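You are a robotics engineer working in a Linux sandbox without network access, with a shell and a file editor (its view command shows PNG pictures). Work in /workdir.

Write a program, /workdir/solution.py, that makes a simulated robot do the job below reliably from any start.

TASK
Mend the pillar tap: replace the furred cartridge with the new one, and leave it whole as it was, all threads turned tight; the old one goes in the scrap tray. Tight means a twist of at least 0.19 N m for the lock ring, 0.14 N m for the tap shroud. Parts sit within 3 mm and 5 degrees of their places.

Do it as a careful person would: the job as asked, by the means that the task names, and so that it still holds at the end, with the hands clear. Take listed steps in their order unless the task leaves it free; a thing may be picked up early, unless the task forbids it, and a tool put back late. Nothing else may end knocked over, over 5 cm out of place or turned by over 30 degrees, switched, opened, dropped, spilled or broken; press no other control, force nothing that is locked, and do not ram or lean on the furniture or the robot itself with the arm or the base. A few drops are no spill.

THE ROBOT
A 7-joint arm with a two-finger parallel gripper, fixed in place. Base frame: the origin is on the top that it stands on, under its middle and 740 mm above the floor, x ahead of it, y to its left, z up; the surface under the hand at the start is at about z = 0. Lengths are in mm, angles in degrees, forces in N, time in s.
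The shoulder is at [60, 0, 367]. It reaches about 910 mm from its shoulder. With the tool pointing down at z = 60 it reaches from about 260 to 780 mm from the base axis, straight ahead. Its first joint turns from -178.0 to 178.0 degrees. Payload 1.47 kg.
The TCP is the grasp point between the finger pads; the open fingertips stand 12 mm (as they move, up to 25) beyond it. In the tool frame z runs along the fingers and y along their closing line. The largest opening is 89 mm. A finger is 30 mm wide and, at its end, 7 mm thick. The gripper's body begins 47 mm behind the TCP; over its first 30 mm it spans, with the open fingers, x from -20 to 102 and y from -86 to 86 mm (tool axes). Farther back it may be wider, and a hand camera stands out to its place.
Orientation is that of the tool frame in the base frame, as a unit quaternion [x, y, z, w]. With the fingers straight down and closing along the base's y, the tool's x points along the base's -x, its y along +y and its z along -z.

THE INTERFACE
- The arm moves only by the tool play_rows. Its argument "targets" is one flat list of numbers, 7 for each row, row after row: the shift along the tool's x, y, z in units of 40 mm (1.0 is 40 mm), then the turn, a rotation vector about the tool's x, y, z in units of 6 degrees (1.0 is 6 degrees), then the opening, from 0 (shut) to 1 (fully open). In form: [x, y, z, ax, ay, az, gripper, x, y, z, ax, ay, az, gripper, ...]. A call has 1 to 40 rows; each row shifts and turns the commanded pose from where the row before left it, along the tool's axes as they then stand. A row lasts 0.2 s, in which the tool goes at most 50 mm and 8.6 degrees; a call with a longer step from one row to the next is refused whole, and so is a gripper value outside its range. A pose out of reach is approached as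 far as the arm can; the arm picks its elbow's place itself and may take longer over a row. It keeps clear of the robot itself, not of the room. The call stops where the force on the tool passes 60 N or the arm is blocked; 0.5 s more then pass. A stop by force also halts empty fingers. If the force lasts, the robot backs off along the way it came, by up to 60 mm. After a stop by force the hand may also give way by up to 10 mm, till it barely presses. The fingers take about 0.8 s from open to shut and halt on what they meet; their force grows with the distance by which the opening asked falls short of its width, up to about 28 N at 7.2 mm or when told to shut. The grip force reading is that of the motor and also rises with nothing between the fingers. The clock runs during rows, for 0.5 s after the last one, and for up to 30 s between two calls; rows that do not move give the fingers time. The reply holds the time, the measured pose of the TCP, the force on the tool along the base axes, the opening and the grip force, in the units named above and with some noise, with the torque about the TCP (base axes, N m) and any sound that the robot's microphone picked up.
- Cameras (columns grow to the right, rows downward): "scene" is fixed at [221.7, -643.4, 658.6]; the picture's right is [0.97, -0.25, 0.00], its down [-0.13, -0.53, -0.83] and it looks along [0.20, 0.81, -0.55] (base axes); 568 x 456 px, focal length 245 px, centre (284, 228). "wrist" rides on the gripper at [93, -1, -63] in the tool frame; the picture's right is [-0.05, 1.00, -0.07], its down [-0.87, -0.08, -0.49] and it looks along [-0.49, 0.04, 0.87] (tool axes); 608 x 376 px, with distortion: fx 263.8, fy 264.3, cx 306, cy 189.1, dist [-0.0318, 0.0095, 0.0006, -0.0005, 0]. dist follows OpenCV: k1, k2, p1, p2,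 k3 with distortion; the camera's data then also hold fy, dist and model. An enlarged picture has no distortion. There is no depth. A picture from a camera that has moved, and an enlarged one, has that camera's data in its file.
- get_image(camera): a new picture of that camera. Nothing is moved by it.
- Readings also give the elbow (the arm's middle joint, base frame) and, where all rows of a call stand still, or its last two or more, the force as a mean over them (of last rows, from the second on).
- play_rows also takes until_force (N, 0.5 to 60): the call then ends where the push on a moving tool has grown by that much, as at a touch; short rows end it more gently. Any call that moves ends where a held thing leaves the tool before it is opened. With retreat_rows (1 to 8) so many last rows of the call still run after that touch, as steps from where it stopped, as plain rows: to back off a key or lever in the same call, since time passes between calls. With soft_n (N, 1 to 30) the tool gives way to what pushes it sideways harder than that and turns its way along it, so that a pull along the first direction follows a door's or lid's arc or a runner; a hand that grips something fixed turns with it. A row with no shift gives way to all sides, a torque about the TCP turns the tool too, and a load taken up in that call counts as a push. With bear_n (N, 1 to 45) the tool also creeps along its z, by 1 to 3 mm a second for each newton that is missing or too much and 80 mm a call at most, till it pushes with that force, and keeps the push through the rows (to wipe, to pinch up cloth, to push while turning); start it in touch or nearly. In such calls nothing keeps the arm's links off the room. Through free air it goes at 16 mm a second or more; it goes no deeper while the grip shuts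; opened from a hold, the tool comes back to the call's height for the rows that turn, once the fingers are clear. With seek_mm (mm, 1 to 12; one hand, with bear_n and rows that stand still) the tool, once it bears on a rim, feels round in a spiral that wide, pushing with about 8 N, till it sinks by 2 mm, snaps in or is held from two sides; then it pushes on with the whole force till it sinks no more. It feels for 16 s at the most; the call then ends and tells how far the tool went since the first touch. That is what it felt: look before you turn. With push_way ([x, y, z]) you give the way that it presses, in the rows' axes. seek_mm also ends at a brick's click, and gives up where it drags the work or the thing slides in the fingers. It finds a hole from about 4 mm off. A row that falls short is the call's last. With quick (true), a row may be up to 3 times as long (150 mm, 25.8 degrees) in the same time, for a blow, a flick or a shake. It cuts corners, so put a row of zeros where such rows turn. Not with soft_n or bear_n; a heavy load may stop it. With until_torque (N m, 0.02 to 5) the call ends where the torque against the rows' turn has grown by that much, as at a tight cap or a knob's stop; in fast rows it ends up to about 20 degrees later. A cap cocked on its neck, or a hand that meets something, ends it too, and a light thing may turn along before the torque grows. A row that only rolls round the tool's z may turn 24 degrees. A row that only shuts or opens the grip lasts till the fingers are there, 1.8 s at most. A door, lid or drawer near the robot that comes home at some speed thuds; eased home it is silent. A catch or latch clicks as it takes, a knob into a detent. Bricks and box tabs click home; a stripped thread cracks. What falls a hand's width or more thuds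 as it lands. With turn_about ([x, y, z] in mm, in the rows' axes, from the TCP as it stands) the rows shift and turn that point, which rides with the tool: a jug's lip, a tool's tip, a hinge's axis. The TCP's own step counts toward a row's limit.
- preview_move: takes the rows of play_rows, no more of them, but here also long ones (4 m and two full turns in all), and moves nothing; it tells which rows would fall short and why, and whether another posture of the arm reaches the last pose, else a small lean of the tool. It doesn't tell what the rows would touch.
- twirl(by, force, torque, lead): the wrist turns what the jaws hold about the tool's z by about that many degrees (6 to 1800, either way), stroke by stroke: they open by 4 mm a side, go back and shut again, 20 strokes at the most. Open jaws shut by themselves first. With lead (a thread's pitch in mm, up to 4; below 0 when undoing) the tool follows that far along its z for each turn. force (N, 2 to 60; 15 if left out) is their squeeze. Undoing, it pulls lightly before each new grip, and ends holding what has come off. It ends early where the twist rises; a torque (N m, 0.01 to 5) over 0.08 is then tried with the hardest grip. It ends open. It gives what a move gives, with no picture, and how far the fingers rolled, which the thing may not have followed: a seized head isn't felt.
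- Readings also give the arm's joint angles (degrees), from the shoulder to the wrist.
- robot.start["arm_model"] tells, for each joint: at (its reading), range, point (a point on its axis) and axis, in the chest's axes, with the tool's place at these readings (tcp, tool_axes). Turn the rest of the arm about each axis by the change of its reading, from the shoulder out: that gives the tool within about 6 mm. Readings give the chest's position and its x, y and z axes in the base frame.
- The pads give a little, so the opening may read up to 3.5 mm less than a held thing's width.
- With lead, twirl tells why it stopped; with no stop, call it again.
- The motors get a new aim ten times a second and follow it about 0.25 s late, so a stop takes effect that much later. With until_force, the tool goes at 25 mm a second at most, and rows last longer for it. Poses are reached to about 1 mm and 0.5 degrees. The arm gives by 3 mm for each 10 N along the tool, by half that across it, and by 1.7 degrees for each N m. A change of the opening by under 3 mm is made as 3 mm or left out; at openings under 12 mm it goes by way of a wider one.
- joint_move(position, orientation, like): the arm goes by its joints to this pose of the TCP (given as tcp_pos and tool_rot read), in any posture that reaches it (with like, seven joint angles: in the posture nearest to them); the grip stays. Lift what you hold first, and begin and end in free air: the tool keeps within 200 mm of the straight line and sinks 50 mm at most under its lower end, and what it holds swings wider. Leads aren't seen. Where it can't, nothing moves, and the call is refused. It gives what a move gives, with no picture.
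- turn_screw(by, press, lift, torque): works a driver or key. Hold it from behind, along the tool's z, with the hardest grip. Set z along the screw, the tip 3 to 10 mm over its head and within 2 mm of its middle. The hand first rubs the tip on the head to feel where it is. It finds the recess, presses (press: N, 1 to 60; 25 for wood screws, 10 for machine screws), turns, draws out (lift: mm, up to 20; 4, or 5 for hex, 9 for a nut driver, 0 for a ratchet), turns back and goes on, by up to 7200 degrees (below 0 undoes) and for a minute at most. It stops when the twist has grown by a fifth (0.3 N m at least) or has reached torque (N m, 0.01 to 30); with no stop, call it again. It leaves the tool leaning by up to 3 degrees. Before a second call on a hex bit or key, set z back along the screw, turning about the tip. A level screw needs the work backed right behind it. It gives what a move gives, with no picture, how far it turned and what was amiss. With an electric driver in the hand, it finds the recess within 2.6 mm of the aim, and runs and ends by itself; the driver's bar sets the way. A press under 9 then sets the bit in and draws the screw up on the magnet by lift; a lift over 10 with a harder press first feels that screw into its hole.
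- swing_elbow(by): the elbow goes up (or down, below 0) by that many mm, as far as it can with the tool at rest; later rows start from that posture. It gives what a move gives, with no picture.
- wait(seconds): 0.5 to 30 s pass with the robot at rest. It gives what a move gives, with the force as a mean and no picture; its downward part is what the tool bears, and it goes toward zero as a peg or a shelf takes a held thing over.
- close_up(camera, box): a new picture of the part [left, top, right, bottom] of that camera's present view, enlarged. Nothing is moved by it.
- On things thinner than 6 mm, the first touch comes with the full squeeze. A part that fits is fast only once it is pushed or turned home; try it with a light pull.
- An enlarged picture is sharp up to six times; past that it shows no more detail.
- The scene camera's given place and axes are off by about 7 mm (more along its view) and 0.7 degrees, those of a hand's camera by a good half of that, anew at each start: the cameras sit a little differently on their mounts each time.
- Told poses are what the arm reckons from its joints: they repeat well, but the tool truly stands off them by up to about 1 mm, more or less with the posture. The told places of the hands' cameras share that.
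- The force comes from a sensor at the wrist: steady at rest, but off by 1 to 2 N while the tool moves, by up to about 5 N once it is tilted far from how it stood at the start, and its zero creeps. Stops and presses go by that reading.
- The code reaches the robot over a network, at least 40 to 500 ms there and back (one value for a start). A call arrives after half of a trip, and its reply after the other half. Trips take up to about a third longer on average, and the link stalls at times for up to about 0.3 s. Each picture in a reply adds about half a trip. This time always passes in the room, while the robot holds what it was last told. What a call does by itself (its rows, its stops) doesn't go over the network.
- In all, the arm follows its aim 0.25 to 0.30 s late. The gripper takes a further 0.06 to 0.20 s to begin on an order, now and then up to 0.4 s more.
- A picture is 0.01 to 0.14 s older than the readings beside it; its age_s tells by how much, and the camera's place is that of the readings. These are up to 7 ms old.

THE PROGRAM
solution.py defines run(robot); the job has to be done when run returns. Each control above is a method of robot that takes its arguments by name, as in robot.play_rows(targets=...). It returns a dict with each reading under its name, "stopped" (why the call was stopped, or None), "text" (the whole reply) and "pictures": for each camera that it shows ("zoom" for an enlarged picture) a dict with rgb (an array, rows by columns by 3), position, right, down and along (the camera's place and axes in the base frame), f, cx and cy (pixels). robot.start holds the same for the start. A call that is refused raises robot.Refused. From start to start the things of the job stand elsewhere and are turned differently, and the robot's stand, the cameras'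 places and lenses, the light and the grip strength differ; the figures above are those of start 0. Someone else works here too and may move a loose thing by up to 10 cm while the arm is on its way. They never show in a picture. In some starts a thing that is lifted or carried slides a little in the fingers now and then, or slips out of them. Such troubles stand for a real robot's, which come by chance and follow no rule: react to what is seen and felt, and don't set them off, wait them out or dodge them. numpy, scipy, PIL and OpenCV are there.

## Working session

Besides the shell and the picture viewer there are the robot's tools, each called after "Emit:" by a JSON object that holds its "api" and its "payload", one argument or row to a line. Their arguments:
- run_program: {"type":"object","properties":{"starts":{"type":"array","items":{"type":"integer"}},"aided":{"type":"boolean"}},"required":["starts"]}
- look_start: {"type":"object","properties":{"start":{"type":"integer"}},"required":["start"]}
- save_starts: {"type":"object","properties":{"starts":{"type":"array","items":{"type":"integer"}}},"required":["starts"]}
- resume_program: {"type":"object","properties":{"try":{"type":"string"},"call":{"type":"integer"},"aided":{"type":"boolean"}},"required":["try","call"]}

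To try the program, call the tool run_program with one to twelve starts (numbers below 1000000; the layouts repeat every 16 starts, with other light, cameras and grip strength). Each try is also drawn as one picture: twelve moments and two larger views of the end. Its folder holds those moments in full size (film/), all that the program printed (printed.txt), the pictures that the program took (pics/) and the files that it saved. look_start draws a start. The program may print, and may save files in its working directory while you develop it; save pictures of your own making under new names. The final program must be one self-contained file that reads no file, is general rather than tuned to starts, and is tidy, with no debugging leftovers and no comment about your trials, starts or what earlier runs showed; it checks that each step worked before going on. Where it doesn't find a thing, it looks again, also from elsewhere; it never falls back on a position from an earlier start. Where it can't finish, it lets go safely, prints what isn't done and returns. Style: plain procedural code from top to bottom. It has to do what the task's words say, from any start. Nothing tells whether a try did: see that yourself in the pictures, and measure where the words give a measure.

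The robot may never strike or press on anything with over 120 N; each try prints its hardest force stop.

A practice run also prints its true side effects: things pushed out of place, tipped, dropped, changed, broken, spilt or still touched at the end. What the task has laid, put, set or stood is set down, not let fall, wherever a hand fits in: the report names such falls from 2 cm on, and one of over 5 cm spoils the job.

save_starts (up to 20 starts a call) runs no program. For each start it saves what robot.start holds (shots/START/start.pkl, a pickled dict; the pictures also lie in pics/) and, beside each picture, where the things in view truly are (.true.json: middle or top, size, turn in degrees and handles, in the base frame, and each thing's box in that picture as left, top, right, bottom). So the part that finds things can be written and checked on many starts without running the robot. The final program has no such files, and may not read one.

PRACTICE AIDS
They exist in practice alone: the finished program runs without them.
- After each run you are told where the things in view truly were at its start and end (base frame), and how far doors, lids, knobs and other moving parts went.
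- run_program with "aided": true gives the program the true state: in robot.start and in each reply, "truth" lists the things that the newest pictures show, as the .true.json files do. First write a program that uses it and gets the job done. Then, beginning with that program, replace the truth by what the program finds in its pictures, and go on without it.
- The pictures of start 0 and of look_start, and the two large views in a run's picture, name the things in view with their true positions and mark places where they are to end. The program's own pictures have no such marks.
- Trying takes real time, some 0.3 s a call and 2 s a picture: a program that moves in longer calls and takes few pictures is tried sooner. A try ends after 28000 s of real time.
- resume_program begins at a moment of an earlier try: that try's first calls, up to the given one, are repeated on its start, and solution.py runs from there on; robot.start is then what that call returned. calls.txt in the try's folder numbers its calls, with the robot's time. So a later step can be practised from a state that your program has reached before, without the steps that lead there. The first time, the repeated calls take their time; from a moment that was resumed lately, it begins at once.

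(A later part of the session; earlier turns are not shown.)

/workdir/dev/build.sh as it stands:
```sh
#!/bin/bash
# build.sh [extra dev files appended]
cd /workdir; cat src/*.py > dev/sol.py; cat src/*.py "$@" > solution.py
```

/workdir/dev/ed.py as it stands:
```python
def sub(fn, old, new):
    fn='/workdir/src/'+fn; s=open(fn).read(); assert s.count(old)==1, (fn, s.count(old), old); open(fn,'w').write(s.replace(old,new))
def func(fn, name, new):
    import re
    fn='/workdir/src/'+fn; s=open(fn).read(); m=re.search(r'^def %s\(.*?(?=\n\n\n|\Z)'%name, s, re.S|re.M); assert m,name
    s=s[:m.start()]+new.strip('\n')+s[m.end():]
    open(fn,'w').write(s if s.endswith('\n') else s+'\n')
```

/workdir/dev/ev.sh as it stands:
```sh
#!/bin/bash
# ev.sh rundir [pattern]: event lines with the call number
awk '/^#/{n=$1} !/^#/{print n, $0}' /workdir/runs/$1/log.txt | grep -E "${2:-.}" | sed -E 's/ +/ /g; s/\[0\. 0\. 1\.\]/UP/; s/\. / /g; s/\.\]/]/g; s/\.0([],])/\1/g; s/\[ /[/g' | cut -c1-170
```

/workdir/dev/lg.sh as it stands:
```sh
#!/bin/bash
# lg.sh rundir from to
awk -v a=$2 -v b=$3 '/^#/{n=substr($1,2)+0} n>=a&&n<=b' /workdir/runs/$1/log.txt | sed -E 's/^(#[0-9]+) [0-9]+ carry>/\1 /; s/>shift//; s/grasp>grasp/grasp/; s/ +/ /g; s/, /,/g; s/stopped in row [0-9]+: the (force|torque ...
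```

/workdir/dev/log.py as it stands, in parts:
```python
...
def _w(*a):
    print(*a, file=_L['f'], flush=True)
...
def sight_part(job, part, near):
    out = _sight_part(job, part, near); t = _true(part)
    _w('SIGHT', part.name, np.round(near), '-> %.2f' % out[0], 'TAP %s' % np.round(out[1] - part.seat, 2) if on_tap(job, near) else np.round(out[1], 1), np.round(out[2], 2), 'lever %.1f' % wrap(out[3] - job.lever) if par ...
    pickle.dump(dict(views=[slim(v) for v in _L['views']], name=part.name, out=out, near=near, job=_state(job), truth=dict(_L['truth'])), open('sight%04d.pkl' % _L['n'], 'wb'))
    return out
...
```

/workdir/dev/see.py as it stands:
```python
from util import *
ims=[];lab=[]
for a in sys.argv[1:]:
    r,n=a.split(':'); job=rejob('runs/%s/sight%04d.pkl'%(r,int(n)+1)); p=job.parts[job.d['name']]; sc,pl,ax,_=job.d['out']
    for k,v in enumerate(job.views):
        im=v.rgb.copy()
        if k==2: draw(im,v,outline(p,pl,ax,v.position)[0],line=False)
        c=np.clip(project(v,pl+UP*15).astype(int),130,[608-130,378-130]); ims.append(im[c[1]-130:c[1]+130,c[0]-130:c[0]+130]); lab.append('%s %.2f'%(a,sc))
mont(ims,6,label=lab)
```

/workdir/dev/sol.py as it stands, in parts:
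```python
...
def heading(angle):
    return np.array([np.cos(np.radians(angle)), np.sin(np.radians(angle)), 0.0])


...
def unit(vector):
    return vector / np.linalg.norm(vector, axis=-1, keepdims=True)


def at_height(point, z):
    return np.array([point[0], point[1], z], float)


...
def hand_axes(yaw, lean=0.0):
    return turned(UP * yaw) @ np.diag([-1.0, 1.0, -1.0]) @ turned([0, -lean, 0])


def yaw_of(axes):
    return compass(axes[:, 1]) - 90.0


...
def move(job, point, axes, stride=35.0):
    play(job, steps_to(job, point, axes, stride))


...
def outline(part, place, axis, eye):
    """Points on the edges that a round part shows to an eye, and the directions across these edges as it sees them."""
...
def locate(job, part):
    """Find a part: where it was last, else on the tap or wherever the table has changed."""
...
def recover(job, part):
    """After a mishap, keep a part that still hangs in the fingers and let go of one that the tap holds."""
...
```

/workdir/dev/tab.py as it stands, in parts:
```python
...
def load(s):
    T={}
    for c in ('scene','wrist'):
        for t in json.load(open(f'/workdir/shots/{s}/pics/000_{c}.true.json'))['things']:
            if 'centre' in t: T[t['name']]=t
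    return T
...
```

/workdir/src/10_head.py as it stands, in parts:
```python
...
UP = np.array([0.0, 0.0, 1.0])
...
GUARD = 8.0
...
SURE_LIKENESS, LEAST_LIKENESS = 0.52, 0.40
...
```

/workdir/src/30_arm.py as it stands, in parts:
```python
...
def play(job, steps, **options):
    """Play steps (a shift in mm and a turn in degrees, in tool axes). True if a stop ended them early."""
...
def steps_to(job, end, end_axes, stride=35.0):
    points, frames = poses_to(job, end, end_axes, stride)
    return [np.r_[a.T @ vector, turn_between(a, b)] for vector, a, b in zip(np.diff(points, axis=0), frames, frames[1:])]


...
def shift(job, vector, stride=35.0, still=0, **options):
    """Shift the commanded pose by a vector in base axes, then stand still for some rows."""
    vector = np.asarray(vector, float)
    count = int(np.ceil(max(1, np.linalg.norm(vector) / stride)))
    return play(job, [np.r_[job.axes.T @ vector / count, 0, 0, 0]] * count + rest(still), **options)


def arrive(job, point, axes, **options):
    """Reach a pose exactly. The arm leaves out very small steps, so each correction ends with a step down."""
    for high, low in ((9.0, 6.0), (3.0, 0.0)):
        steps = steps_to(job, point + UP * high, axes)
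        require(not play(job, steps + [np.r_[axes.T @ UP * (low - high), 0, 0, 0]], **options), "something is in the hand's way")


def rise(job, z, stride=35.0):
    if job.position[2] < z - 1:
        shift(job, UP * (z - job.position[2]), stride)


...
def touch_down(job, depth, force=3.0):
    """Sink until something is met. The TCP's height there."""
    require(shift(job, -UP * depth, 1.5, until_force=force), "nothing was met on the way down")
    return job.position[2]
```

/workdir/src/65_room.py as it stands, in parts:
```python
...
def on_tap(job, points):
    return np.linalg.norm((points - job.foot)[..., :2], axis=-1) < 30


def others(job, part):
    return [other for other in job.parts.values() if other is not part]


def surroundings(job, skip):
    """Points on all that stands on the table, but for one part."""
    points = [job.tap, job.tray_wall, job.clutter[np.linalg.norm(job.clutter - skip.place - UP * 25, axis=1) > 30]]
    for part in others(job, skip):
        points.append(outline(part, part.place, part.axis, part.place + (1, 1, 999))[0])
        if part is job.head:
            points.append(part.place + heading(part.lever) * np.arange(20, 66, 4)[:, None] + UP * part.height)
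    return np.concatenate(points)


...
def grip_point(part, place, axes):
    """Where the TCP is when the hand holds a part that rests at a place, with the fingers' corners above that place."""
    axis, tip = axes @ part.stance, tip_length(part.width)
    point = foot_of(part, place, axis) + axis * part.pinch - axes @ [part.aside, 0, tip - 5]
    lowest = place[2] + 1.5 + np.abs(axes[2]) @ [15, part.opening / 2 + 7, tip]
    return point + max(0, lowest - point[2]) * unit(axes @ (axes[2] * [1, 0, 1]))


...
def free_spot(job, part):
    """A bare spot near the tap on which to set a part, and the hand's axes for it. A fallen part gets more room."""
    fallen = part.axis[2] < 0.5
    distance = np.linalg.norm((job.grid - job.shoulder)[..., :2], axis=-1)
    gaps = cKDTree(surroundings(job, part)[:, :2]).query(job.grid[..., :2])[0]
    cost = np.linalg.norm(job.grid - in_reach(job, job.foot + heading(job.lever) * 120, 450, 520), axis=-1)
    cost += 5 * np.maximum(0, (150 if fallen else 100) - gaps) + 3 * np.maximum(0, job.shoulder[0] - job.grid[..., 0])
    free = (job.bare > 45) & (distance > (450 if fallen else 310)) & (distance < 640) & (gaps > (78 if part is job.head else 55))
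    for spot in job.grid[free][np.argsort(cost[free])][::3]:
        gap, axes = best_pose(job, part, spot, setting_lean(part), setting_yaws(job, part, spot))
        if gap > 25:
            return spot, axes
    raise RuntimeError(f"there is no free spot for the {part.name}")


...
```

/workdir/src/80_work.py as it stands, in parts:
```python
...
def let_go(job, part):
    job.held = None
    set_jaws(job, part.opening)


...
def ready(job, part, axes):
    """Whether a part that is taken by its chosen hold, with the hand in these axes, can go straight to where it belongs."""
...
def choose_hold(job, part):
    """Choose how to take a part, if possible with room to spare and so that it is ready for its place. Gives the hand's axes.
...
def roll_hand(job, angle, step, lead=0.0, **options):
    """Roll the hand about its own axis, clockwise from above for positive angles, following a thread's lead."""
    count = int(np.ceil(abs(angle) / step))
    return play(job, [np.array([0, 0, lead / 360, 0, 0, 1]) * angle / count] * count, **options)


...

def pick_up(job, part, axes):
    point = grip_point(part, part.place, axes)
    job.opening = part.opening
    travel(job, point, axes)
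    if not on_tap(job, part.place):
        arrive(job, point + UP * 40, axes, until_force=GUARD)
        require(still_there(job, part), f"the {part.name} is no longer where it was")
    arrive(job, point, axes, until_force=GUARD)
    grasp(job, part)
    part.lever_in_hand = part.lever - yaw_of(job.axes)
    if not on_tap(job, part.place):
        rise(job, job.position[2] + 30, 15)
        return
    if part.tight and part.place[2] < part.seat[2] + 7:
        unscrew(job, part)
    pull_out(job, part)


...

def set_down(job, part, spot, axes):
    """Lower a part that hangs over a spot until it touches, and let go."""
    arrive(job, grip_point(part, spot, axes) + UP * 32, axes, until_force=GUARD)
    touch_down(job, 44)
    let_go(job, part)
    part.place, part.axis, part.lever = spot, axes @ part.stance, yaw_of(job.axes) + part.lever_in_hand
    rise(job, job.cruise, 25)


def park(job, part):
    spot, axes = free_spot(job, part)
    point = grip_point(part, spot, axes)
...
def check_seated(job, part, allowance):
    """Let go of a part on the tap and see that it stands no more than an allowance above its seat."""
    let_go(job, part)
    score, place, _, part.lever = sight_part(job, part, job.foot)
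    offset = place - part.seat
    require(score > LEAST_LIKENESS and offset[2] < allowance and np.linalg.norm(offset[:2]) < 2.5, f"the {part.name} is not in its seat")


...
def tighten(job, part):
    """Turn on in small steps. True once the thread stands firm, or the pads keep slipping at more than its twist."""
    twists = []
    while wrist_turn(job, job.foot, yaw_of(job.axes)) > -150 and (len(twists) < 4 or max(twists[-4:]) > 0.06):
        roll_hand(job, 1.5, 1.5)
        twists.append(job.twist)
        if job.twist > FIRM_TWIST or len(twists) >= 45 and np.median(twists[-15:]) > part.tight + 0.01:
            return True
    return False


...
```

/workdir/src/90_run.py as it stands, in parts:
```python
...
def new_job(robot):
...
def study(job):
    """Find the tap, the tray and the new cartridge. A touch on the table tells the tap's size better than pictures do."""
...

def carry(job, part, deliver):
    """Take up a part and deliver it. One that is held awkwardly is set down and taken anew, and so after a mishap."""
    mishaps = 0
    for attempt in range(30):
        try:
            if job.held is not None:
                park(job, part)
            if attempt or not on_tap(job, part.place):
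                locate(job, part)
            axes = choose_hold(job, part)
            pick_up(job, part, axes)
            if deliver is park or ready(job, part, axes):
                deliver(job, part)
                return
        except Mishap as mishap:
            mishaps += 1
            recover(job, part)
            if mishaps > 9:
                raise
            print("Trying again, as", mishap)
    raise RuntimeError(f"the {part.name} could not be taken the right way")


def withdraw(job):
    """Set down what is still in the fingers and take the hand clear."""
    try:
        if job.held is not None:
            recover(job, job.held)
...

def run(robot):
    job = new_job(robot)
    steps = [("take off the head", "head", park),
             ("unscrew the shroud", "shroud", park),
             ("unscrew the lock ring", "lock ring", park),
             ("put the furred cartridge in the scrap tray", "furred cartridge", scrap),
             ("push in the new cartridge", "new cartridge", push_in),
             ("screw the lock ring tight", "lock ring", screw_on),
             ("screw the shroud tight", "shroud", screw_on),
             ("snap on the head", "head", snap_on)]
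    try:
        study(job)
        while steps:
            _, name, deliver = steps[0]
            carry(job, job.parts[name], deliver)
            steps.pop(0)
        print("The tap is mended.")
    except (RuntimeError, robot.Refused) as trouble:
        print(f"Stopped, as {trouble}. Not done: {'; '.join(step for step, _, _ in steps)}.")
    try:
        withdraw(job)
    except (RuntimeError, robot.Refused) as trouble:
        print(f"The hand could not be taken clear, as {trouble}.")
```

```bash
cd /workdir; for s in 71 73 76; do echo "== $s"; dev/ev.sh 041_start$s 'head' | tail -n +2 | cut -c1-120; done; echo == 70;  dev/ev.sh 041_start70 'ring|LOOK' | cut -c1-120 | head -12; grep -o "shampoo flask \[[^]]*\]" runs/041_start70/log.txt | uniq
```

```text
== 71
#79 SIGHT head [457 -196 -2] -> 0.07 [458.7 -220.3 -2.1] [0.05 1 0 ] lever 24.2 true [483, -280, 15] 96.0 0
#111 SIGHT head [461 -295 -2] -> 0.54 [465.2 -281.8 -2.1] UP lever 101.0 true [483, -280, 15] 96.0 0
#111 CHOOSE_HOLD head (0, 10, 41)
#117 STILL_THERE head 1.0
#697 SIGHT head [457 -196 -2] -> 0.08 [480.7 -170.9 -2.1] [-0.05 -1 0 ] lever -157.8 true [490, -115, 15] 106.0 0
#728 SIGHT head [464 -130 -2] -> 0.58 [473 -119.8 -2.1] UP lever 111.0 true [490, -115, 15] 106.0 0
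#728 CHOOSE_HOLD head (8, 10, -124)
#734 STILL_THERE head 1.0
#760 SIGHT head [457 -196 -2] -> 0.25 [477.3 -222.3 -2.1] [-0.6 -0.8 0 ] lever -178.0 true [474, -211, 15] -168.0 0
#785 SIGHT head [473 -235 -2] -> 0.58 [476.7 -228 -2.1] UP lever -163.2 true [474, -211, 15] -168.0 0
#785 CHOOSE_HOLD head (0, 10, 130)
#789 STILL_THERE head 1.0
#802 SLID head 0.2
#802 LOWER_ON head 1.3
#816 SIGHT head [437 -16 -2] -> 0.58 TAP [0 0.25 1.25] UP lever 10.6 true [439, -33, 157] 6.0 0
#828 SIGHT head [437 -16 138] -> 0.59 TAP [0.25 0.25 1.25] UP lever 10.4 true [439, -33, 157] 6.0 0
#828 CHOOSE_HOLD head (0, 10, -82)
#853 SLID head 0.2
#853 LOWER_ON head 1.4
#867 SIGHT head [437 -16 -2] -> 0.60 TAP [0.5 0.25 1.25] UP lever -4.6 true [435, -33, 157] -10.0 0
#879 SIGHT head [437 -16 138] -> 0.60 TAP [0.5 0.25 1.25] UP lever -4.8 true [435, -33, 157] -10.0 0
#879 CHOOSE_HOLD head (0, 10, -97)
#904 SLID head 0.8
#904 LOWER_ON head 1.0
#918 SIGHT head [437 -16 -2] -> 0.59 TAP [0 -0.25 1.25] UP lever 0.4 true [436, -33, 157] -5.0 0
#938 SIGHT head [437 -16 -2] -> 0.58 TAP [0 0.25 0.25] UP lever 0.2 true [436, -33, 156] -5.0 0
== 73
#541 SIGHT head [525 120 0] -> 0.55 [525.2 120.2 0 ] UP lever 92.6 true [541, 124, 16] 104.0 0
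#541 CHOOSE_HOLD head (0, 9, 0)
#545 STILL_THERE head 1.0
#558 SLID head 1.2
#558 LOWER_ON head 1.2
#570 SIGHT head [505 270 0] -> 0.58 TAP [0.25 0.25 1 ] UP lever 6.0 true [510, 254, 153] 18.0 0
#585 SIGHT head [505 270 136] -> 0.57 TAP [0.25 0.25 1 ] UP lever 5.8 true [510, 254, 153] 18.0 0
#585 CHOOSE_HOLD head (0, 9, -104)
#606 SLID head 0.5
#606 LOWER_ON head 0.6
#618 SIGHT head [505 270 0] -> 0.58 TAP [0 -0.25 1.25] UP lever 0.2 true [508, 253, 153] 12.0 0
#646 SIGHT head [505 270 0] -> 0.57 TAP [0.25 0.25 -0.25] UP lever 0.0 true [509, 254, 152] 12.0 0
== 76
#484 SIGHT head [519 24 -0] -> 0.62 [519 24.4 -0.3] UP lever 90.4 true [535, 28, 16] 103.0 0
#484 CHOOSE_HOLD head (0, 10, 9)
#488 STILL_THERE head 1.0
#501 SLID head 0.5
#501 LOWER_ON head -0.2
#513 SIGHT head [499 174 -0] -> 0.58 TAP [0 0.25 -0.25] UP lever 5.2 true [504, 158, 157] 16.0 0
#527 SIGHT head [499 174 140] -> 0.58 TAP [-0.25 0.25 -0.25] UP lever 5.6 true [504, 158, 157] 16.0 0
#527 CHOOSE_HOLD head (0, 10, -94)
#549 SLID head -0.2
#549 LOWER_ON head -0.3
#560 SIGHT head [499 174 -0] -> 0.59 TAP [0 0.25 -0.25] UP lever -0.4 true [502, 158, 157] 11.0 0
#579 SIGHT head [499 174 -0] -> 0.58 TAP [0 0.25 -0.25] UP lever -0.6 true [502, 158, 157] 11.0 0
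== 70
#108 CHOOSE_HOLD lock ring (0, 7, -90)
#204 LAST LOOK 0.74 [-0.5 0.5 0 ]
#267 SIGHT lock ring [619 -183 -4] -> 0.74 [618.7 -182.5 -4.5] UP true [619, -183, 4] -178.0 0
#267 CHOOSE_HOLD lock ring (0, 7, 90)
#272 LAST LOOK 0.80 [0 0 0]
#272 STILL_THERE lock ring 1.0
#289 SIGHT lock ring [619 -183 -4] -> 0.08 [623.9 -160.3 -4.5] [-0.28 -0.96 0 ] true [688, -233, 4] -175.0 0
#319 SIGHT lock ring [686 -220 -4] -> 0.74 [687.7 -232.4 -4.5] UP true [688, -233, 4] -175.0 0
#319 CHOOSE_HOLD lock ring (0, 7, 90)
#324 LAST LOOK 0.80 [-0.5 -0.5 0 ]
#324 STILL_THERE lock ring 1.0
#337 SLID lock ring -1.5
shampoo flask [255, -156, 56]
```

```bash
cd /workdir && cat > dev/marg.py <<'E'
import re,glob,sys
for fn in sorted(glob.glob('runs/%s/log.txt'%sys.argv[1]),key=lambda f:(f[:8],int(re.search(r'start(\d+)',f)[1]))):
    L=open(fn).read().split('\n'); tw=[]; sc=[]; ll=[]; fmax=0; tp=0; seat=[]
    for i,l in enumerate(L):
        if l.startswith('TIGHTEN'): tw.append(re.search(r' T (\S+)',L[i-1])[1]+('' if l.endswith('1.0') else '!'))
        if l.startswith('SIGHT'):
            sc.append(re.search(r'-> 0?(\S+)',l)[1]+('T' if 'TAP' in l else ''))
        if l.startswith('LAST LOOK'): ll.append(l.split()[2][1:])
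        m=re.search(r' F \[(.*?)\]',l)
        if m: fmax=max(fmax,sum(float(x)**2 for x in m[1].split(','))**.5)
        tp+='travel>take_posture' in l
    print(fn[9:-8],'twist',*tw,'F%d'%fmax,'tp',tp,'snap',sum('snap ' in l.split(' w ')[-1] for l in L),'|',' '.join(sc[:12]),'|',min(ll,default=''))
E
python dev/marg.py '041*'; python dev/marg.py '036*'
```

```text
start70 twist 0.9 0.89 F44 tp 1 snap 1 | .69 .61T .74 .08 .74 .66T .60 .60T .61 .61T .60T | .68
start71 twist 0.46 0.81 F47 tp 1 snap 1 | .07 .54 .65 .65 .37 .65 .53 .56 .55 .62T .72 .68T | .61
start72 twist 0.36 0.42 F41 tp 1 snap 1 | .61 .58T .69 .65T .55 .57T .59 .60T .60T | .64
start73 twist 0.36 0.83 F43 tp 0 snap 1 | .57 .54T .62 .61T .54 .20 .50 .40 .42T .00 .26 .57T | .15
start74 twist 0.58 0.5 F42 tp 0 snap 1 | .67 .61T .75 .69T .63 .60T .63 .62T .62T | .71
start75 twist 0.46 0.37 F41 tp 0 snap 1 | .63 .60T .76 .67T .61 .58T .63 .58T .57T | .68
start76 twist 0.46 0.67 F40 tp 0 snap 2 | .70 .71 .63T .81 .69T .67 .62T .62 .58T .58T .59T .58T | .67
start77 twist 0.42 0.36 F46 tp 0 snap 1 | .65 .62T .69 .26 .70 .65T .58 .59T .63 .60T .59T | .14
start78 twist 0.45 0.57 F43 tp 0 snap 1 | .69 .62T .71 .67T .68 .61T .62 .59T .58T | .69
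start79 twist 0.65 0.37 F40 tp 0 snap 1 | .52 .53 .48T .68 .62T .60 .57T .62 .58T .58T | .58
start80 twist 0.5 0.4 F42 tp 0 snap 1 | .69 .61T .76 .69T .62 .61T .59 .59T .59T | .62
start81 twist 0.53 0.37 F46 tp 0 snap 1 | .68 .63T .70 .67T .58 .60T .59 .58T .59T | .65
start58 twist 0.51 0.67 F42 tp 0 snap 1 | .69 .60T .79 .69T .58 .59T .63 .58T .57T | .66
start59 twist 0.38 0.54 F40 tp 0 snap 1 | .61 .60T .61 .63T .64 .59T .63 .60T .59T | .68
start60 twist F17 tp 0 snap 0 | .55 .55 .55 .55 .55 .55 .54 .54 .54 | .62
start63 twist 0.48 0.36 F40 tp 0 snap 1 | .67 .68 .58T .78 .68T .63 .59T .65 .59T .59T | .71
start67 twist 0.63 0.47 F43 tp 0 snap 1 | .64 .57T .72 .64T .63 .60T .57 .57T .55T | .64
start68 twist 0.4 0.8 F41 tp 0 snap 1 | .61 .44 .62 .60 .60 .62 .61 .60 .56T .63 .63T .64 | .65
```

```bash
cd /workdir && dev/lg.sh 041_start71 64 70 | cut -c1-200; dev/lg.sh 041_start71 124 132 | cut -c1-200; python dev/see.py 041_start71:79 041_start71:760 041_start79:$(dev/ev.sh 041_start79 SIGHT | head -1 | cut -d' ' -f1 | tr -d '#') 041_start79:$(dev/ev.sh 041_start79 SIGHT | sed -n 3p | cut -d' ' -f1 | tr -d '#'); grep -c crack runs/041*/log.txt | grep -v ':0'; grep -B4 TIGHTEN runs/041_start70/log.txt | sed -E 's/ p \[[^]]*\]//; s/ J \[[^]]*\]//' | cut -c1-110
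```

```text
#64 pick_up>pull_out>ease p [436.8,-15.1,190.8] y85.4 F [-0.4,0.2,-0.4] T 0.0 w 45.6 | tap head [436,-32,178] y-5 t0 in(17,-0,13)
#65 park>travel>rise p [437.0,-15.2,241.9] y85.4 F [-0.3,0.2,-0.3] T 0.0 w 45.6 | tap head [436,-32,229] y-5 t0 in(17,-0,13)
#66 park>travel>move p [456.9,-197.1,243.2] y-166.3 F [-0.6,0.1,-0.3] T -0.01 w 45.6 | tap head [475,-193,231] y103 t1 in(19,0,12)
#67 park>set_down>arrive p [457.3,-195.6,140.5] y-166.4 F [-0.5,0.1,0.1] T 0.0 w 8.0 thud stopped in row 4: the held thing left the tool; the commanded pose is | tap head [483,-280,15] y96 t
#68 recover p [457.3,-195.6,140.7] y-166.4 F [-0.4,0.0,0.2] T 0.0 w 0.0 | 
#69 recover>let_go>set_jaws p [457.2,-195.6,140.6] y-166.4 F [-0.3,-0.0,0.1] T 0.0 w 58.5 | 
#70 locate>sight_part>sight_part>travel>rise p [457.3,-195.7,242.9] y-166.4 F [-0.1,0.1,-0.1] T 0.0 w 58.5 | 
#124 park>rise p [465.0,-282.2,72.1] y-173.9 F [-0.6,0.1,-0.1] T 0.0 w 45.6 | tap head [483,-280,60] y96 t0 in(18,-0,12)
#125 park>move p [457.0,-197.4,70.7] y-166.4 F [-0.3,-0.1,0.0] T 0.01 w 45.6 | tap head [474,-193,59] y104 t0 in(18,-0,12)
#126 park>set_down>arrive p [457.4,-195.1,64.4] y-166.4 F [-0.6,-0.3,0.1] T 0.01 w 45.6 | tap head [475,-191,52] y104 t0 in(18,0,12)
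#127 park>set_down>arrive p [456.9,-197.1,59.1] y-166.0 F [-0.5,0.0,0.4] T 0.0 w 45.6 | tap head [474,-193,47] y104 t0 in(18,0,12)
#128 park>set_down>touch_down p [457.2,-197.1,26.7] y-165.9 F [-0.7,0.1,0.9] T -0.01 w 45.6 STOP | tap head [474,-193,15] y104 t0 in(17,0,12)
#129 park>set_down>let_go>set_jaws p [457.2,-197.1,26.6] y-165.9 F [-0.5,-0.2,0.4] T 0.0 w 58.9 | 
#130 park>set_down>rise p [455.7,-196.9,242.8] y-165.9 F [-0.5,-0.3,0.1] T 0.01 w 58.9 | 
CHOOSE_HOLD shroud (0,10,-90)
#131 pick_up>travel>lift_elbow p [456.0,-196.9,242.5] y-165.9 F [-0.3,-0.2,0.2] T 0.0 w 58.9 | 
#132 pick_up>travel>move p [437.7,-15.2,242.5] y87.1 F [-0.2,-0.1,0.5] T 0.01 w 58.9 | 
#386 762 carry>screw_on>tighten>roll_hand y-109.7 F [0.4, -0.4, 0.4] T 0.22 w 37.3   | lock ring [419, 78, 125
#387 763 carry>screw_on>tighten>roll_hand y-111.1 F [0.3, -0.6, 0.5] T 0.22 w 37.3   | lock ring [419, 78, 125
#388 764 carry>screw_on>tighten>roll_hand y-112.4 F [0.3, -0.7, 0.5] T 0.27 w 37.3   | lock ring [419, 78, 125
#389 765 carry>screw_on>tighten>roll_hand y-112.8 F [0.4, -1.5, 0.6] T 0.9 w 37.3   | 
TIGHTEN lock ring 1.0
--
#449 896 carry>screw_on>roll_hand y-176.3 F [4.4, -0.1, 0.5] T -0.1 w 45.9  stopped in row 11: the torque grew
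#450 897 carry>screw_on>tighten>roll_hand y-177.4 F [4.0, -0.4, 0.6] T 0.11 w 45.9   | tap shroud [419, 78, 12
#451 898 carry>screw_on>tighten>roll_hand y-178.9 F [2.8, -2.2, 0.5] T 0.2 w 45.9   | tap shroud [419, 78, 123
#452 899 carry>screw_on>tighten>roll_hand y-178.9 F [3.1, -3.6, 0.5] T 0.89 w 45.9   | tap shroud [419, 78, 12
TIGHTEN shroud 1.0
```

View /tmp/m.png

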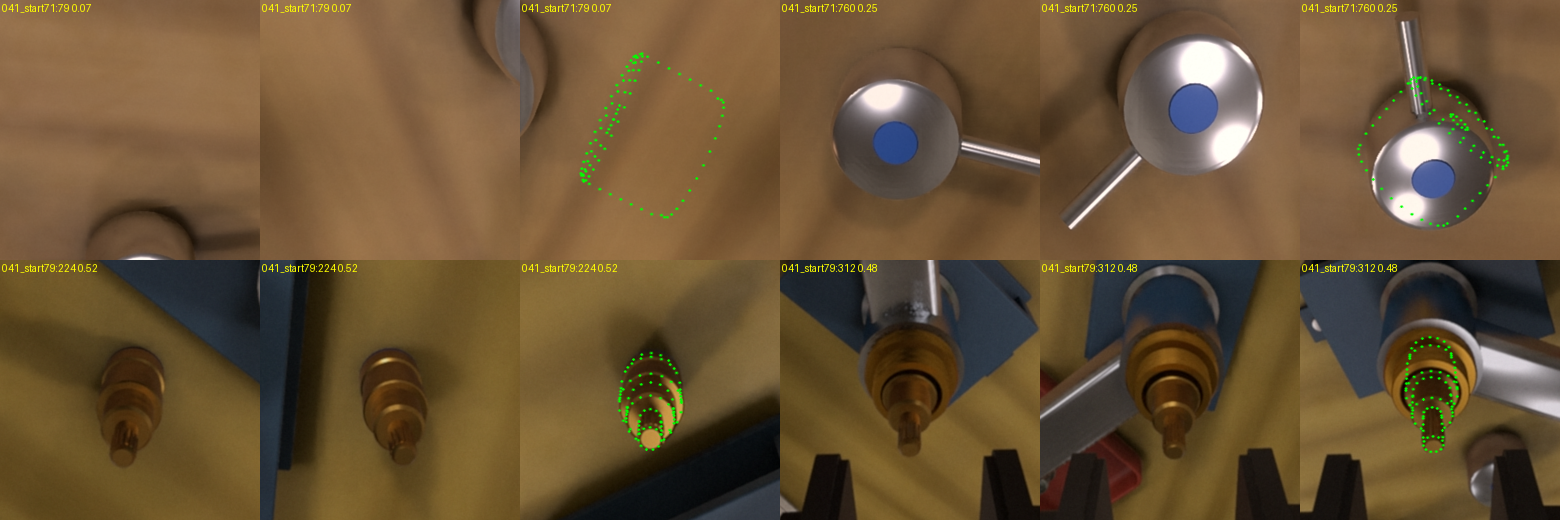

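```bash
cd /workdir && dev/lg.sh 041_start71 735 752 | cut -c1-180; grep -o "^#[0-9]* \|tap head \[[^]]*\] y[-0-9]*" runs/041_start71/log.txt | grep -B1 "tap head" | tr '\n' ' ' | sed 's/-- //g; s/#/\n#/g' | awk '{n=substr($1,2)+0} n>130&&n<735' | tr '\n' ' '
```

```text
#735 pick_up>arrive p [470.4,-120.8,32.2] y39.7 F [-0.9,0.4,1.6] T 0.0 w 58.9 | 
#736 pick_up>arrive p [471.3,-122.2,26.6] y39.8 F [-1.1,0.1,1.4] T -0.01 w 58.9 | 
#737 pick_up>grasp p [471.1,-122.0,26.7] y39.8 F [-1.2,0.1,1.4] T 0.0 w 58.9 | 
#738 pick_up>grasp>set_jaws p [471.1,-121.9,26.7] y39.8 F [-1.2,0.2,1.5] T 0.0 w 45.6 | 
#739 pick_up>rise p [470.3,-122.2,56.6] y39.8 F [-1.2,0.3,0.8] T -0.01 w 45.6 | tap head [490,-116,45] y106 t0 in(-17,-8,14)
#740 park>rise p [470.4,-121.3,196.2] y39.8 F [-1.1,0.4,0.8] T 0.0 w 45.2 | tap head [485,-118,167] y121 t68 in(-9,-7,31)
#741 park>move p [460.4,-199.3,197.0] y124.0 F [-0.8,0.1,1.1] T 0.01 w 45.2 | tap head [460,-185,168] y-155 t68 in(-8,-8,30)
#742 park>set_down>arrive p [457.3,-198.1,64.1] y123.8 F [-0.7,0.3,1.1] T 0.01 w 45.2 | tap head [457,-184,35] y-155 t68 in(-8,-8,30)
#743 park>set_down>arrive p [459.0,-199.5,59.6] y123.4 F [-2.0,0.3,4.4] T 0.05 w 45.2 | tap head [458,-185,31] y-156 t68 in(-8,-7,30)
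#744 park>set_down>touch_down p [459.1,-199.6,59.6] y123.4 F [-1.1,0.2,1.5] T 0.0 w 45.2 STOP | 
#745 park>set_down>let_go>set_jaws p [459.1,-199.6,59.6] y123.4 F [-1.0,0.2,1.6] T 0.0 w 58.9 | tap head [474,-211,15] y-168 t0 in(24,-6,42)
#746 park>set_down>rise p [458.5,-198.5,242.5] y123.5 F [-1.2,-0.2,1.2] T -0.01 w 58.9 | 
#747 locate>sight_part>sight_part>travel>lift_elbow p [458.5,-198.6,242.5] y123.5 F [-1.1,0.1,1.5] T -0.01 w 58.9 | 
#748 locate>sight_part>sight_part>travel>move p [436.6,-209.5,242.3] y30.9 F [-0.8,0.6,1.3] T 0.02 w 58.9 | 
#749 locate>sight_part>sight_part>travel>lift_elbow p [436.3,-209.9,242.2] y30.9 F [-1.0,0.4,1.2] T 0.02 w 58.9 | 
#750 locate>sight_part>sight_part p [436.3,-209.9,242.2] y30.9 F [-0.9,0.4,1.3] T 0.02 w 58.9 | 
#752 locate>sight_part>sight_part>travel>lift_elbow p [436.3,-209.9,242.2] y30.9 F [-0.9,0.5,1.2] T 0.02 w 58.9 | 
#370  tap head [489, -121, 15] y106  #372  tap head [490, -115, 15] y106  
```

```bash
cd /workdir && cat > dev/t.py <<'E'
from ed import *
s=open('/workdir/src/10_head.py').read()
open('/workdir/src/10_head.py','w').write(s+'''

class Obstructed(Mishap):
    """The hand, or what it holds, met something that was not expected there."""
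''')
func('30_arm.py','require','''
def require(condition, trouble, kind=Mishap):
    if not condition:
        raise kind(trouble)
''')
sub('30_arm.py','''        steps = steps_to(job, point + UP * high, axes)
        require(not play(job, steps + [np.r_[axes.T @ UP * (low - high), 0, 0, 0]], **options), "something is in the hand's way")
''','''        steps = steps_to(job, point + UP * high, axes) + [np.r_[axes.T @ UP * (low - high), 0, 0, 0]]
        require(not play(job, steps, **options), "something is in the hand's way", Obstructed)
''')
func('65_room.py','surroundings','''
def points_on(job, part):
    """Points on a part as it rests."""
    points = outline(part, part.place, part.axis, part.place + (1, 1, 999))[0]
    lever = part.place + heading(part.lever) * np.arange(20, 66, 4)[:, None] + UP * part.height
    return np.concatenate([points, lever]) if part is job.head else points


def surroundings(job, skip):
    """Points on all that stands on the table, but for one part."""
    clutter = job.clutter[np.linalg.norm(job.clutter - skip.place - UP * 25, axis=1) > 30]
    return np.concatenate([job.tap, job.tray_wall, clutter] + [points_on(job, part) for part in others(job, skip)])
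''')
sub('65_room.py','''    gaps = cKDTree(surroundings(job, part)[:, :2]).query(job.grid[..., :2])[0]
''','''    taken = np.vstack([surroundings(job, part)] + [place for place, _ in part.attempts])
    gaps = cKDTree(taken[:, :2]).query(job.grid[..., :2])[0]
''')
sub('80_work.py','''def pick_up(job, part, axes):
''','''def lift_clear(job, part):
    """Lift a part off the table, and draw it out sideways if some of it is under the spout."""
    rise(job, job.position[2] + 30, 15)
    spout = cKDTree(job.tap[job.tap[:, 2] > job.foot[2] + 80, :2])
    away = unit(job.position[:2] - spout.data[spout.query(job.position[:2])[1]])
    points = points_on(job, part)[:, :2]
    under = [step for step in range(0, 60, 4) if spout.query(points + away * step)[0].min() < 4]
    if under:
        shift(job, at_height(away, 0) * (under[-1] + 4), until_force=GUARD)


def pick_up(job, part, axes):
''')
sub('80_work.py','''        rise(job, job.position[2] + 30, 15)
        return
''','''        lift_clear(job, part)
        return
''')
func('80_work.py','set_down','''
def set_down(job, part, spot, axes):
    """Lower a part that hangs over a spot until it touches, and let go. If it touches early on two spots, it merely hangs low."""
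    point = grip_point(part, spot, axes)
    part.attempts.append((spot, None))
    arrive(job, point + UP * 36, axes, until_force=GUARD)
    require(touch_down(job, 48) < point[2] + 9 or len(part.attempts) > 1, f"something is under the {part.name}", Obstructed)
    let_go(job, part)
    part.place, part.axis, part.lever, part.attempts = spot, axes @ part.stance, yaw_of(job.axes) + part.lever_in_hand, []
    rise(job, job.cruise, 25)
''')
sub('80_work.py','''        roll_hand(job, 1.5, 1.5)
''','''        roll_hand(job, 1, 1)
''')
sub('80_work.py','len(twists) >= 45 and','len(twists) >= 65 and')
sub('80_work.py','(len(twists) < 4 or max(twists[-4:]) > 0.06)','(len(twists) < 6 or max(twists[-6:]) > 0.06)')
sub('80_work.py','''    require(score > LEAST_LIKENESS and offset[2] < allowance and np.linalg.norm(offset[:2]) < 2.5, f"the {part.name} is not in its seat")
''','''    seated = score > LEAST_LIKENESS - 0.05 and offset[2] < allowance and np.linalg.norm(offset[:2]) < 2.5
    require(seated, f"the {part.name} is not in its seat")
''')
func('90_run.py','carry','''
def carry(job, part, deliver):
    """Take up a part and deliver it. One that is held awkwardly is set down and taken anew, and so after a mishap."""
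    mishaps, maybe_moved = 0, []
    for attempt in range(30):
        try:
            while maybe_moved:
                locate(job, maybe_moved.pop())
            if job.held is not None:
                park(job, part)
            if attempt or not on_tap(job, part.place):
                locate(job, part)
            axes = choose_hold(job, part)
            pick_up(job, part, axes)
            if deliver is park or ready(job, part, axes):
                deliver(job, part)
                return
        except Mishap as mishap:
            mishaps += 1
            recover(job, part)
            if mishaps > 9:
                raise
            if isinstance(mishap, Obstructed):
                maybe_moved = [other for other in others(job, part) if not on_tap(job, other.place)]
            print("Trying again, as", mishap)
    raise RuntimeError(f"the {part.name} could not be taken the right way")
''')
E
cd dev && python t.py && cd .. && sed -n '/^def carry/,$p' src/90_run.py | sed -n 8,16p
```

```text
            if job.held is not None:
                park(job, part)
            if attempt or not on_tap(job, part.place):
                locate(job, part)
            axes = choose_hold(job, part)
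            pick_up(job, part, axes)
            if deliver is park or ready(job, part, axes):
                deliver(job, part)
                return
```

```bash
cd /workdir && cat > dev/t.py <<'E'
from ed import *
sub('90_run.py','''                park(job, part)
            if attempt''','''                park(job, part)
                if deliver is park:
                    return
            if attempt''')
func('90_run.py','run','''
def run(robot):
    job = new_job(robot)
    scrapping = ("put the furred cartridge in the scrap tray", "furred cartridge", scrap)
    steps = [("take off the head", "head", park),
             ("unscrew the shroud", "shroud", park),
             ("unscrew the lock ring", "lock ring", park),
             scrapping,
             ("push in the new cartridge", "new cartridge", push_in),
             ("screw the lock ring tight", "lock ring", screw_on),
             ("screw the shroud tight", "shroud", screw_on),
             ("snap on the head", "head", snap_on)]
    try:
        study(job)
        while steps:
            _, name, deliver = steps[0]
            carry(job, job.parts[name], deliver)
            if deliver is snap_on and sight_part(job, job.old, job.old.place)[0] < LEAST_LIKENESS:
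                steps.append(scrapping)
            steps.pop(0)
        print("The tap is mended.")
    except Exception as trouble:
        print(f"Stopped, as {trouble}. Not done: {'; '.join(step for step, _, _ in steps)}.")
    try:
        withdraw(job)
    except (RuntimeError, robot.Refused) as trouble:
        print(f"The hand could not be taken clear, as {trouble}.")
''')
E
cd dev && python t.py && cd .. && cat > dev/e22.py <<'E'


_carry = carry
def carry(job, part, deliver):
    mode = int(job.camera.f * 1000) % 2
    if deliver is park and part is job.head and mode == 1:
        global free_spot
        keep = free_spot
        def free_spot(job, part):
            spot = job.foot + heading(job.spout) * 105 + heading(job.spout - 90) * 62
            return spot + heading(job.spout - 90) * 40, hand_axes(job.spout + 90 - part.lever_in_hand + 25)
        sd = set_down
        def slide_in(job, part, spot, axes):
            arrive(job, grip_point(part, spot, axes) + UP * 10, axes, until_force=GUARD)
            spot = spot - heading(job.spout - 90) * 47
            move(job, grip_point(part, spot, axes) + UP * 10, axes); touch_down(job, 20); let_go(job, part)
            part.place, part.lever = spot, yaw_of(job.axes) + part.lever_in_hand; rise(job, job.cruise)
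        globals()['set_down'] = slide_in
        _carry(job, part, deliver); free_spot = keep; globals()['set_down'] = sd
        return
    _carry(job, part, deliver)
    if deliver is park and part.name == ('head', 'shroud')[mode]:
        part.place = part.place + heading(job.lever) * 70 + heading(job.lever - 90) * 70; _w('FAKE', part.name)
E
dev/build.sh dev/log.py dev/e22.py; python - <<'E'
import pickle
for s in (0,1,6,9,13,14,8,16): print(s,int(pickle.load(open(f'/workdir/shots/{s}/start.pkl','rb'))['pictures']['wrist']['f']*1000)%2, pickle.load(open(f'/workdir/shots/{s}/start.pkl','rb'))['pictures']['wrist']['f'])
E
```

```text
0 0 263.8
1 0 269.2
6 0 240.8
9 0 278.7
13 0 278.6
14 0 238.8
8 0 282.1
16 0 242.6
```

```bash
cd /workdir && sed -i 's/int(job.camera.f \* 1000) % 2/int(round(job.camera.f * 10)) % 2/' dev/e22.py && dev/build.sh dev/log.py dev/e22.py
```

```text
(no output)
```

Emit:
{"api": "run_program", "payload": {
  "starts": [6,13,9,8],
  "aided": true
}}

```text
start 6: the program ran to its end; ended at 1172 s after 547 calls; force stops 0; side effects: none; picture: runs/042_start6/film.png
truly, at the start (base frame, mm): new cartridge middle [592.0, 31.0, 28.0], turned 161.0 degrees; tap shroud middle [419.0, 78.0, 124.0], turned 162.0 degrees; tap head middle [418.0, 60.0, 158.0], turned -4.0 degrees; scrap tray top [656.0, -21.0, -1.0], turned 84.0 degrees; leaflet middle [539.0, 291.0, 132.0], turned -18.0 degrees
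truly, at the end (base frame, mm): tap shroud middle [419.0, 78.0, 123.0], turned 64.0 degrees; tap head middle [418.0, 60.0, 158.0], turned -4.0 degrees; furred cartridge middle [655.0, -17.0, 31.0], turned -109.0 degrees; scrap tray top [657.0, -21.0, -1.0], turned 84.0 degrees; scrap tray middle [657.0, -21.0, 7.0], turned 84.0 degrees; leaflet middle [539.0, 291.0, 132.0], turned -18.0 degrees
The tap is mended.

start 13: the program ran to its end; ended at 1107 s after 637 calls; force stops 0; side effects: none; picture: runs/042_start13/film.png
truly, at the start (base frame, mm): new cartridge middle [645.0, 12.0, 23.0], turned -178.0 degrees; tap shroud middle [461.0, 9.0, 114.0], turned -10.0 degrees; tap head middle [458.0, -8.0, 148.0], turned -10.0 degrees; scrap tray top [688.0, -108.0, -4.0], turned 90.0 degrees; shampoo flask middle [259.0, -211.0, 52.0], turned -79.0 degrees
truly, at the end (base frame, mm): tap shroud middle [461.0, 9.0, 114.0], turned 162.0 degrees; tap head middle [458.0, -8.0, 148.0], turned -10.0 degrees; furred cartridge middle [684.0, -106.0, 27.0], turned -100.0 degrees; scrap tray top [688.0, -108.0, -4.0], turned 90.0 degrees; scrap tray middle [688.0, -108.0, 4.0], turned 90.0 degrees; leaflet middle [596.0, 246.0, 118.0], turned -7.0 degrees
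Trying again, as something is under the lock ring
Trying again, as the head is no longer where it was
The tap is mended.

start 9: the program ran to its end; ended at 1182 s after 599 calls; force stops 0; side effects: none; picture: runs/042_start9/film.png
truly, at the start (base frame, mm): new cartridge middle [494.0, 367.0, 30.0], turned -50.0 degrees; tap shroud middle [505.0, 270.0, 120.0], turned -141.0 degrees; tap head middle [508.0, 254.0, 152.0], turned 11.0 degrees; scrap tray top [717.0, 214.0, 4.0], turned 22.0 degrees; hand wash flask middle [241.0, 388.0, 60.0], turned 48.0 degrees; shampoo flask middle [381.0, 4.0, 60.0], turned 47.0 degrees
truly, at the end (base frame, mm): tap shroud middle [505.0, 270.0, 119.0], turned 180.0 degrees; tap head middle [509.0, 254.0, 152.0], turned 13.0 degrees; furred cartridge middle [717.0, 214.0, 34.0], turned 9.0 degrees; scrap tray top [717.0, 214.0, 4.0], turned 22.0 degrees; scrap tray middle [717.0, 214.0, 13.0], turned 22.0 degrees; shampoo flask middle [381.0, 4.0, 60.0], turned 47.0 degrees
Trying again, as the head is no longer where it was
The tap is mended.

start 8: the program ran to its end; ended at 1384 s after 701 calls; force stops 0; side effects: none; picture: runs/042_start8/film.png
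truly, at the start (base frame, mm): new cartridge middle [461.0, -5.0, 24.0], turned -173.0 degrees; tap shroud middle [529.0, 82.0, 119.0], turned -109.0 degrees; tap head middle [531.0, 65.0, 152.0], turned 7.0 degrees; scrap tray top [721.0, 184.0, -3.0], turned -80.0 degrees; shampoo flask middle [434.0, -174.0, 52.0], turned 20.0 degrees
truly, at the end (base frame, mm): tap shroud middle [529.0, 82.0, 118.0], turned 61.0 degrees; tap head middle [531.0, 65.0, 152.0], turned 8.0 degrees; furred cartridge middle [721.0, 183.0, 28.0], turned -93.0 degrees; scrap tray top [721.0, 184.0, -3.0], turned -80.0 degrees; scrap tray middle [721.0, 184.0, 5.0], turned -80.0 degrees; leaflet middle [517.0, 390.0, 132.0], turned 7.0 degrees
Trying again, as the lock ring slipped
The tap is mended.
```

```bash
cd /workdir && python dev/marg.py '042*'; for s in 9 8; do grep "lift_clear>shift" runs/042_start$s/log.txt | cut -c1-220; dev/ev.sh 042_start$s 'head|furred' | tail -8 | cut -c1-120; done; dev/ev.sh 042_start6 'SIGHT (head|shroud|lock|furr)' | cut -c1-120
```

```text
start6 twist 0.4 0.57 F41 tp 2 snap 1 | .65 .59T .73 .65T .59 .59T .10 .57 .58T .56T .52 | .63
start8 twist 0.49 0.45 F41 tp 0 snap 1 | .24 .54 .62 .56T .55 .63 .69 .63T .18 .56 .56T .53 | .59
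start9 twist 0.58 0.48 F42 tp 1 snap 1 | .64 .54T .74 .64T .34 .61 .57T .63 .13 .63 .62T .61T | .14
start13 twist 0.47 0.44 F45 tp 1 snap 1 | .58 .63 .09 .60 .59 .56T .66 .64T .62 .60T .59 .15 | .12
#530 SIGHT head [512 129 0] -> 0.63 [513.3 138.6 0 ] UP lever 168.4 true [512, 155, 16] -179.0 0
#530 CHOOSE_HOLD head (0, 9, -107)
#534 STILL_THERE head 1.0
#548 SLID head -1.0
#548 LOWER_ON head 1.5
#562 SIGHT head [506 270 0] -> 0.62 TAP [0.5 0 1.25] UP lever 1.8 true [509, 254, 153] 13.0 0
#585 SIGHT head [506 270 0] -> 0.61 TAP [0 0 0] UP lever 1.6 true [509, 254, 152] 13.0 0
#597 SIGHT furred cartridge [718 214 4] -> 0.54 [717.3 213.6 4 ] UP true [717, 214, 34] 9.0 0
#618 1234 carry>carry>pick_up>lift_clear>shift p [573.5, -44.4, 50.7] y83.5 F [-0.6, 0.0, 0.1] T -0.01 J [6, 38, -12, 31, 31, 64] w 46.4   | tap head [577, -24, 39] y173 t0 in(-19,-1,14)
#635 SIGHT head [548 -68 -8] -> 0.54 [547.1 -67.4 -8.3] UP lever -167.2 true [542, -51, 9] -159.0 0
#635 CHOOSE_HOLD head (0, 10, 118)
#639 STILL_THERE head 1.0
#651 SLID head 0.0
#651 LOWER_ON head 1.4
#662 SIGHT head [528 82 -8] -> 0.54 TAP [0.25 0.25 1.5 ] UP lever 1.0 true [532, 65, 153] 8.0 0
#688 SIGHT head [528 82 -8] -> 0.53 TAP [0.25 0 0 ] UP lever 0.8 true [531, 65, 152] 8.0 0
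#699 SIGHT furred cartridge [720 182 -4] -> 0.50 [720.1 182.5 -4.3] UP true [721, 183, 28] -93.0 0
#276 SIGHT lock ring [569 -162 -4] -> 0.73 [570 -161 -4.4] UP true [570, -161, 4] -177.0 0
#353 SIGHT lock ring [419 78 -4] -> 0.65 TAP [0.25 0.25 -0.25] UP true [419, 78, 125] -5.0 0
#363 SIGHT shroud [389 -72 -4] -> 0.59 [389.5 -70.5 -4.4] UP true [389, -71, 12] -12.0 0
#436 SIGHT shroud [419 78 -4] -> 0.59 TAP [0 0 0.25] UP true [419, 78, 123] 64.0 0
#450 SIGHT head [435 -187 -4] -> 0.10 [448.3 -163.9 -4.4] [0 0 -1] lever 130.4 true [520, -107, 13] 144.0 0
#480 SIGHT head [506 -129 -4] -> 0.57 [509.9 -121.2 -4.4] UP lever 148.6 true [520, -107, 13] 144.0 0
#508 SIGHT head [419 78 -4] -> 0.58 TAP [0.25 0.25 1.25] UP lever 0.6 true [418, 60, 159] -4.0 0
#533 SIGHT head [419 78 -4] -> 0.56 TAP [0.25 0 0 ] UP lever 0.4 true [418, 60, 158] -4.0 0
#545 SIGHT furred cartridge [655 -18 -0] -> 0.52 [655.2 -17.2 -0.4] UP true [655, -17, 31] -109.0 0
```

View /workdir/runs/042_start13/film.png

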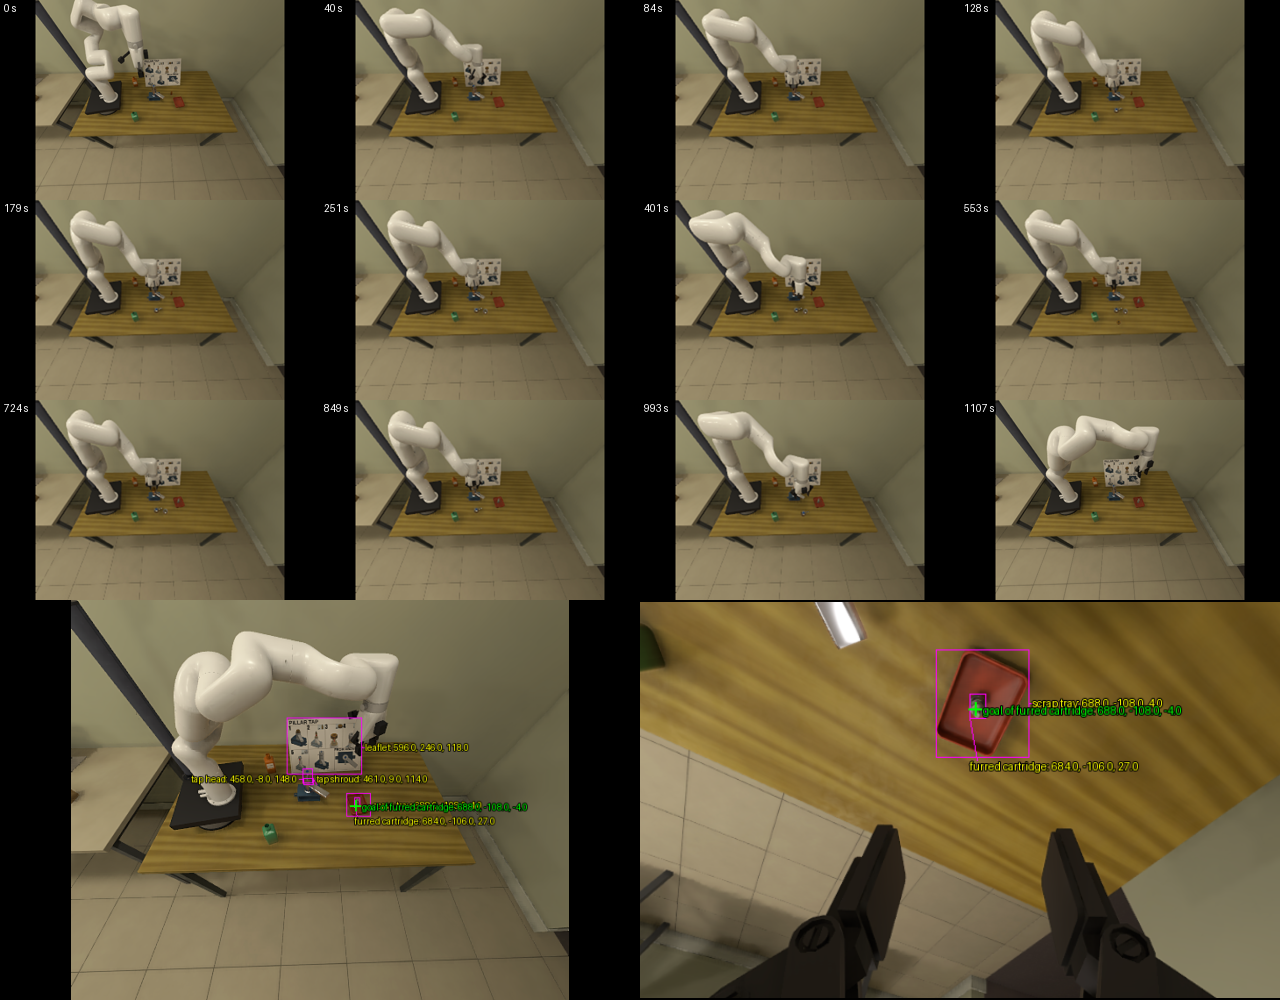

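```bash
cd /workdir && dev/build.sh dev/log.py
```

```text
(no output)
```

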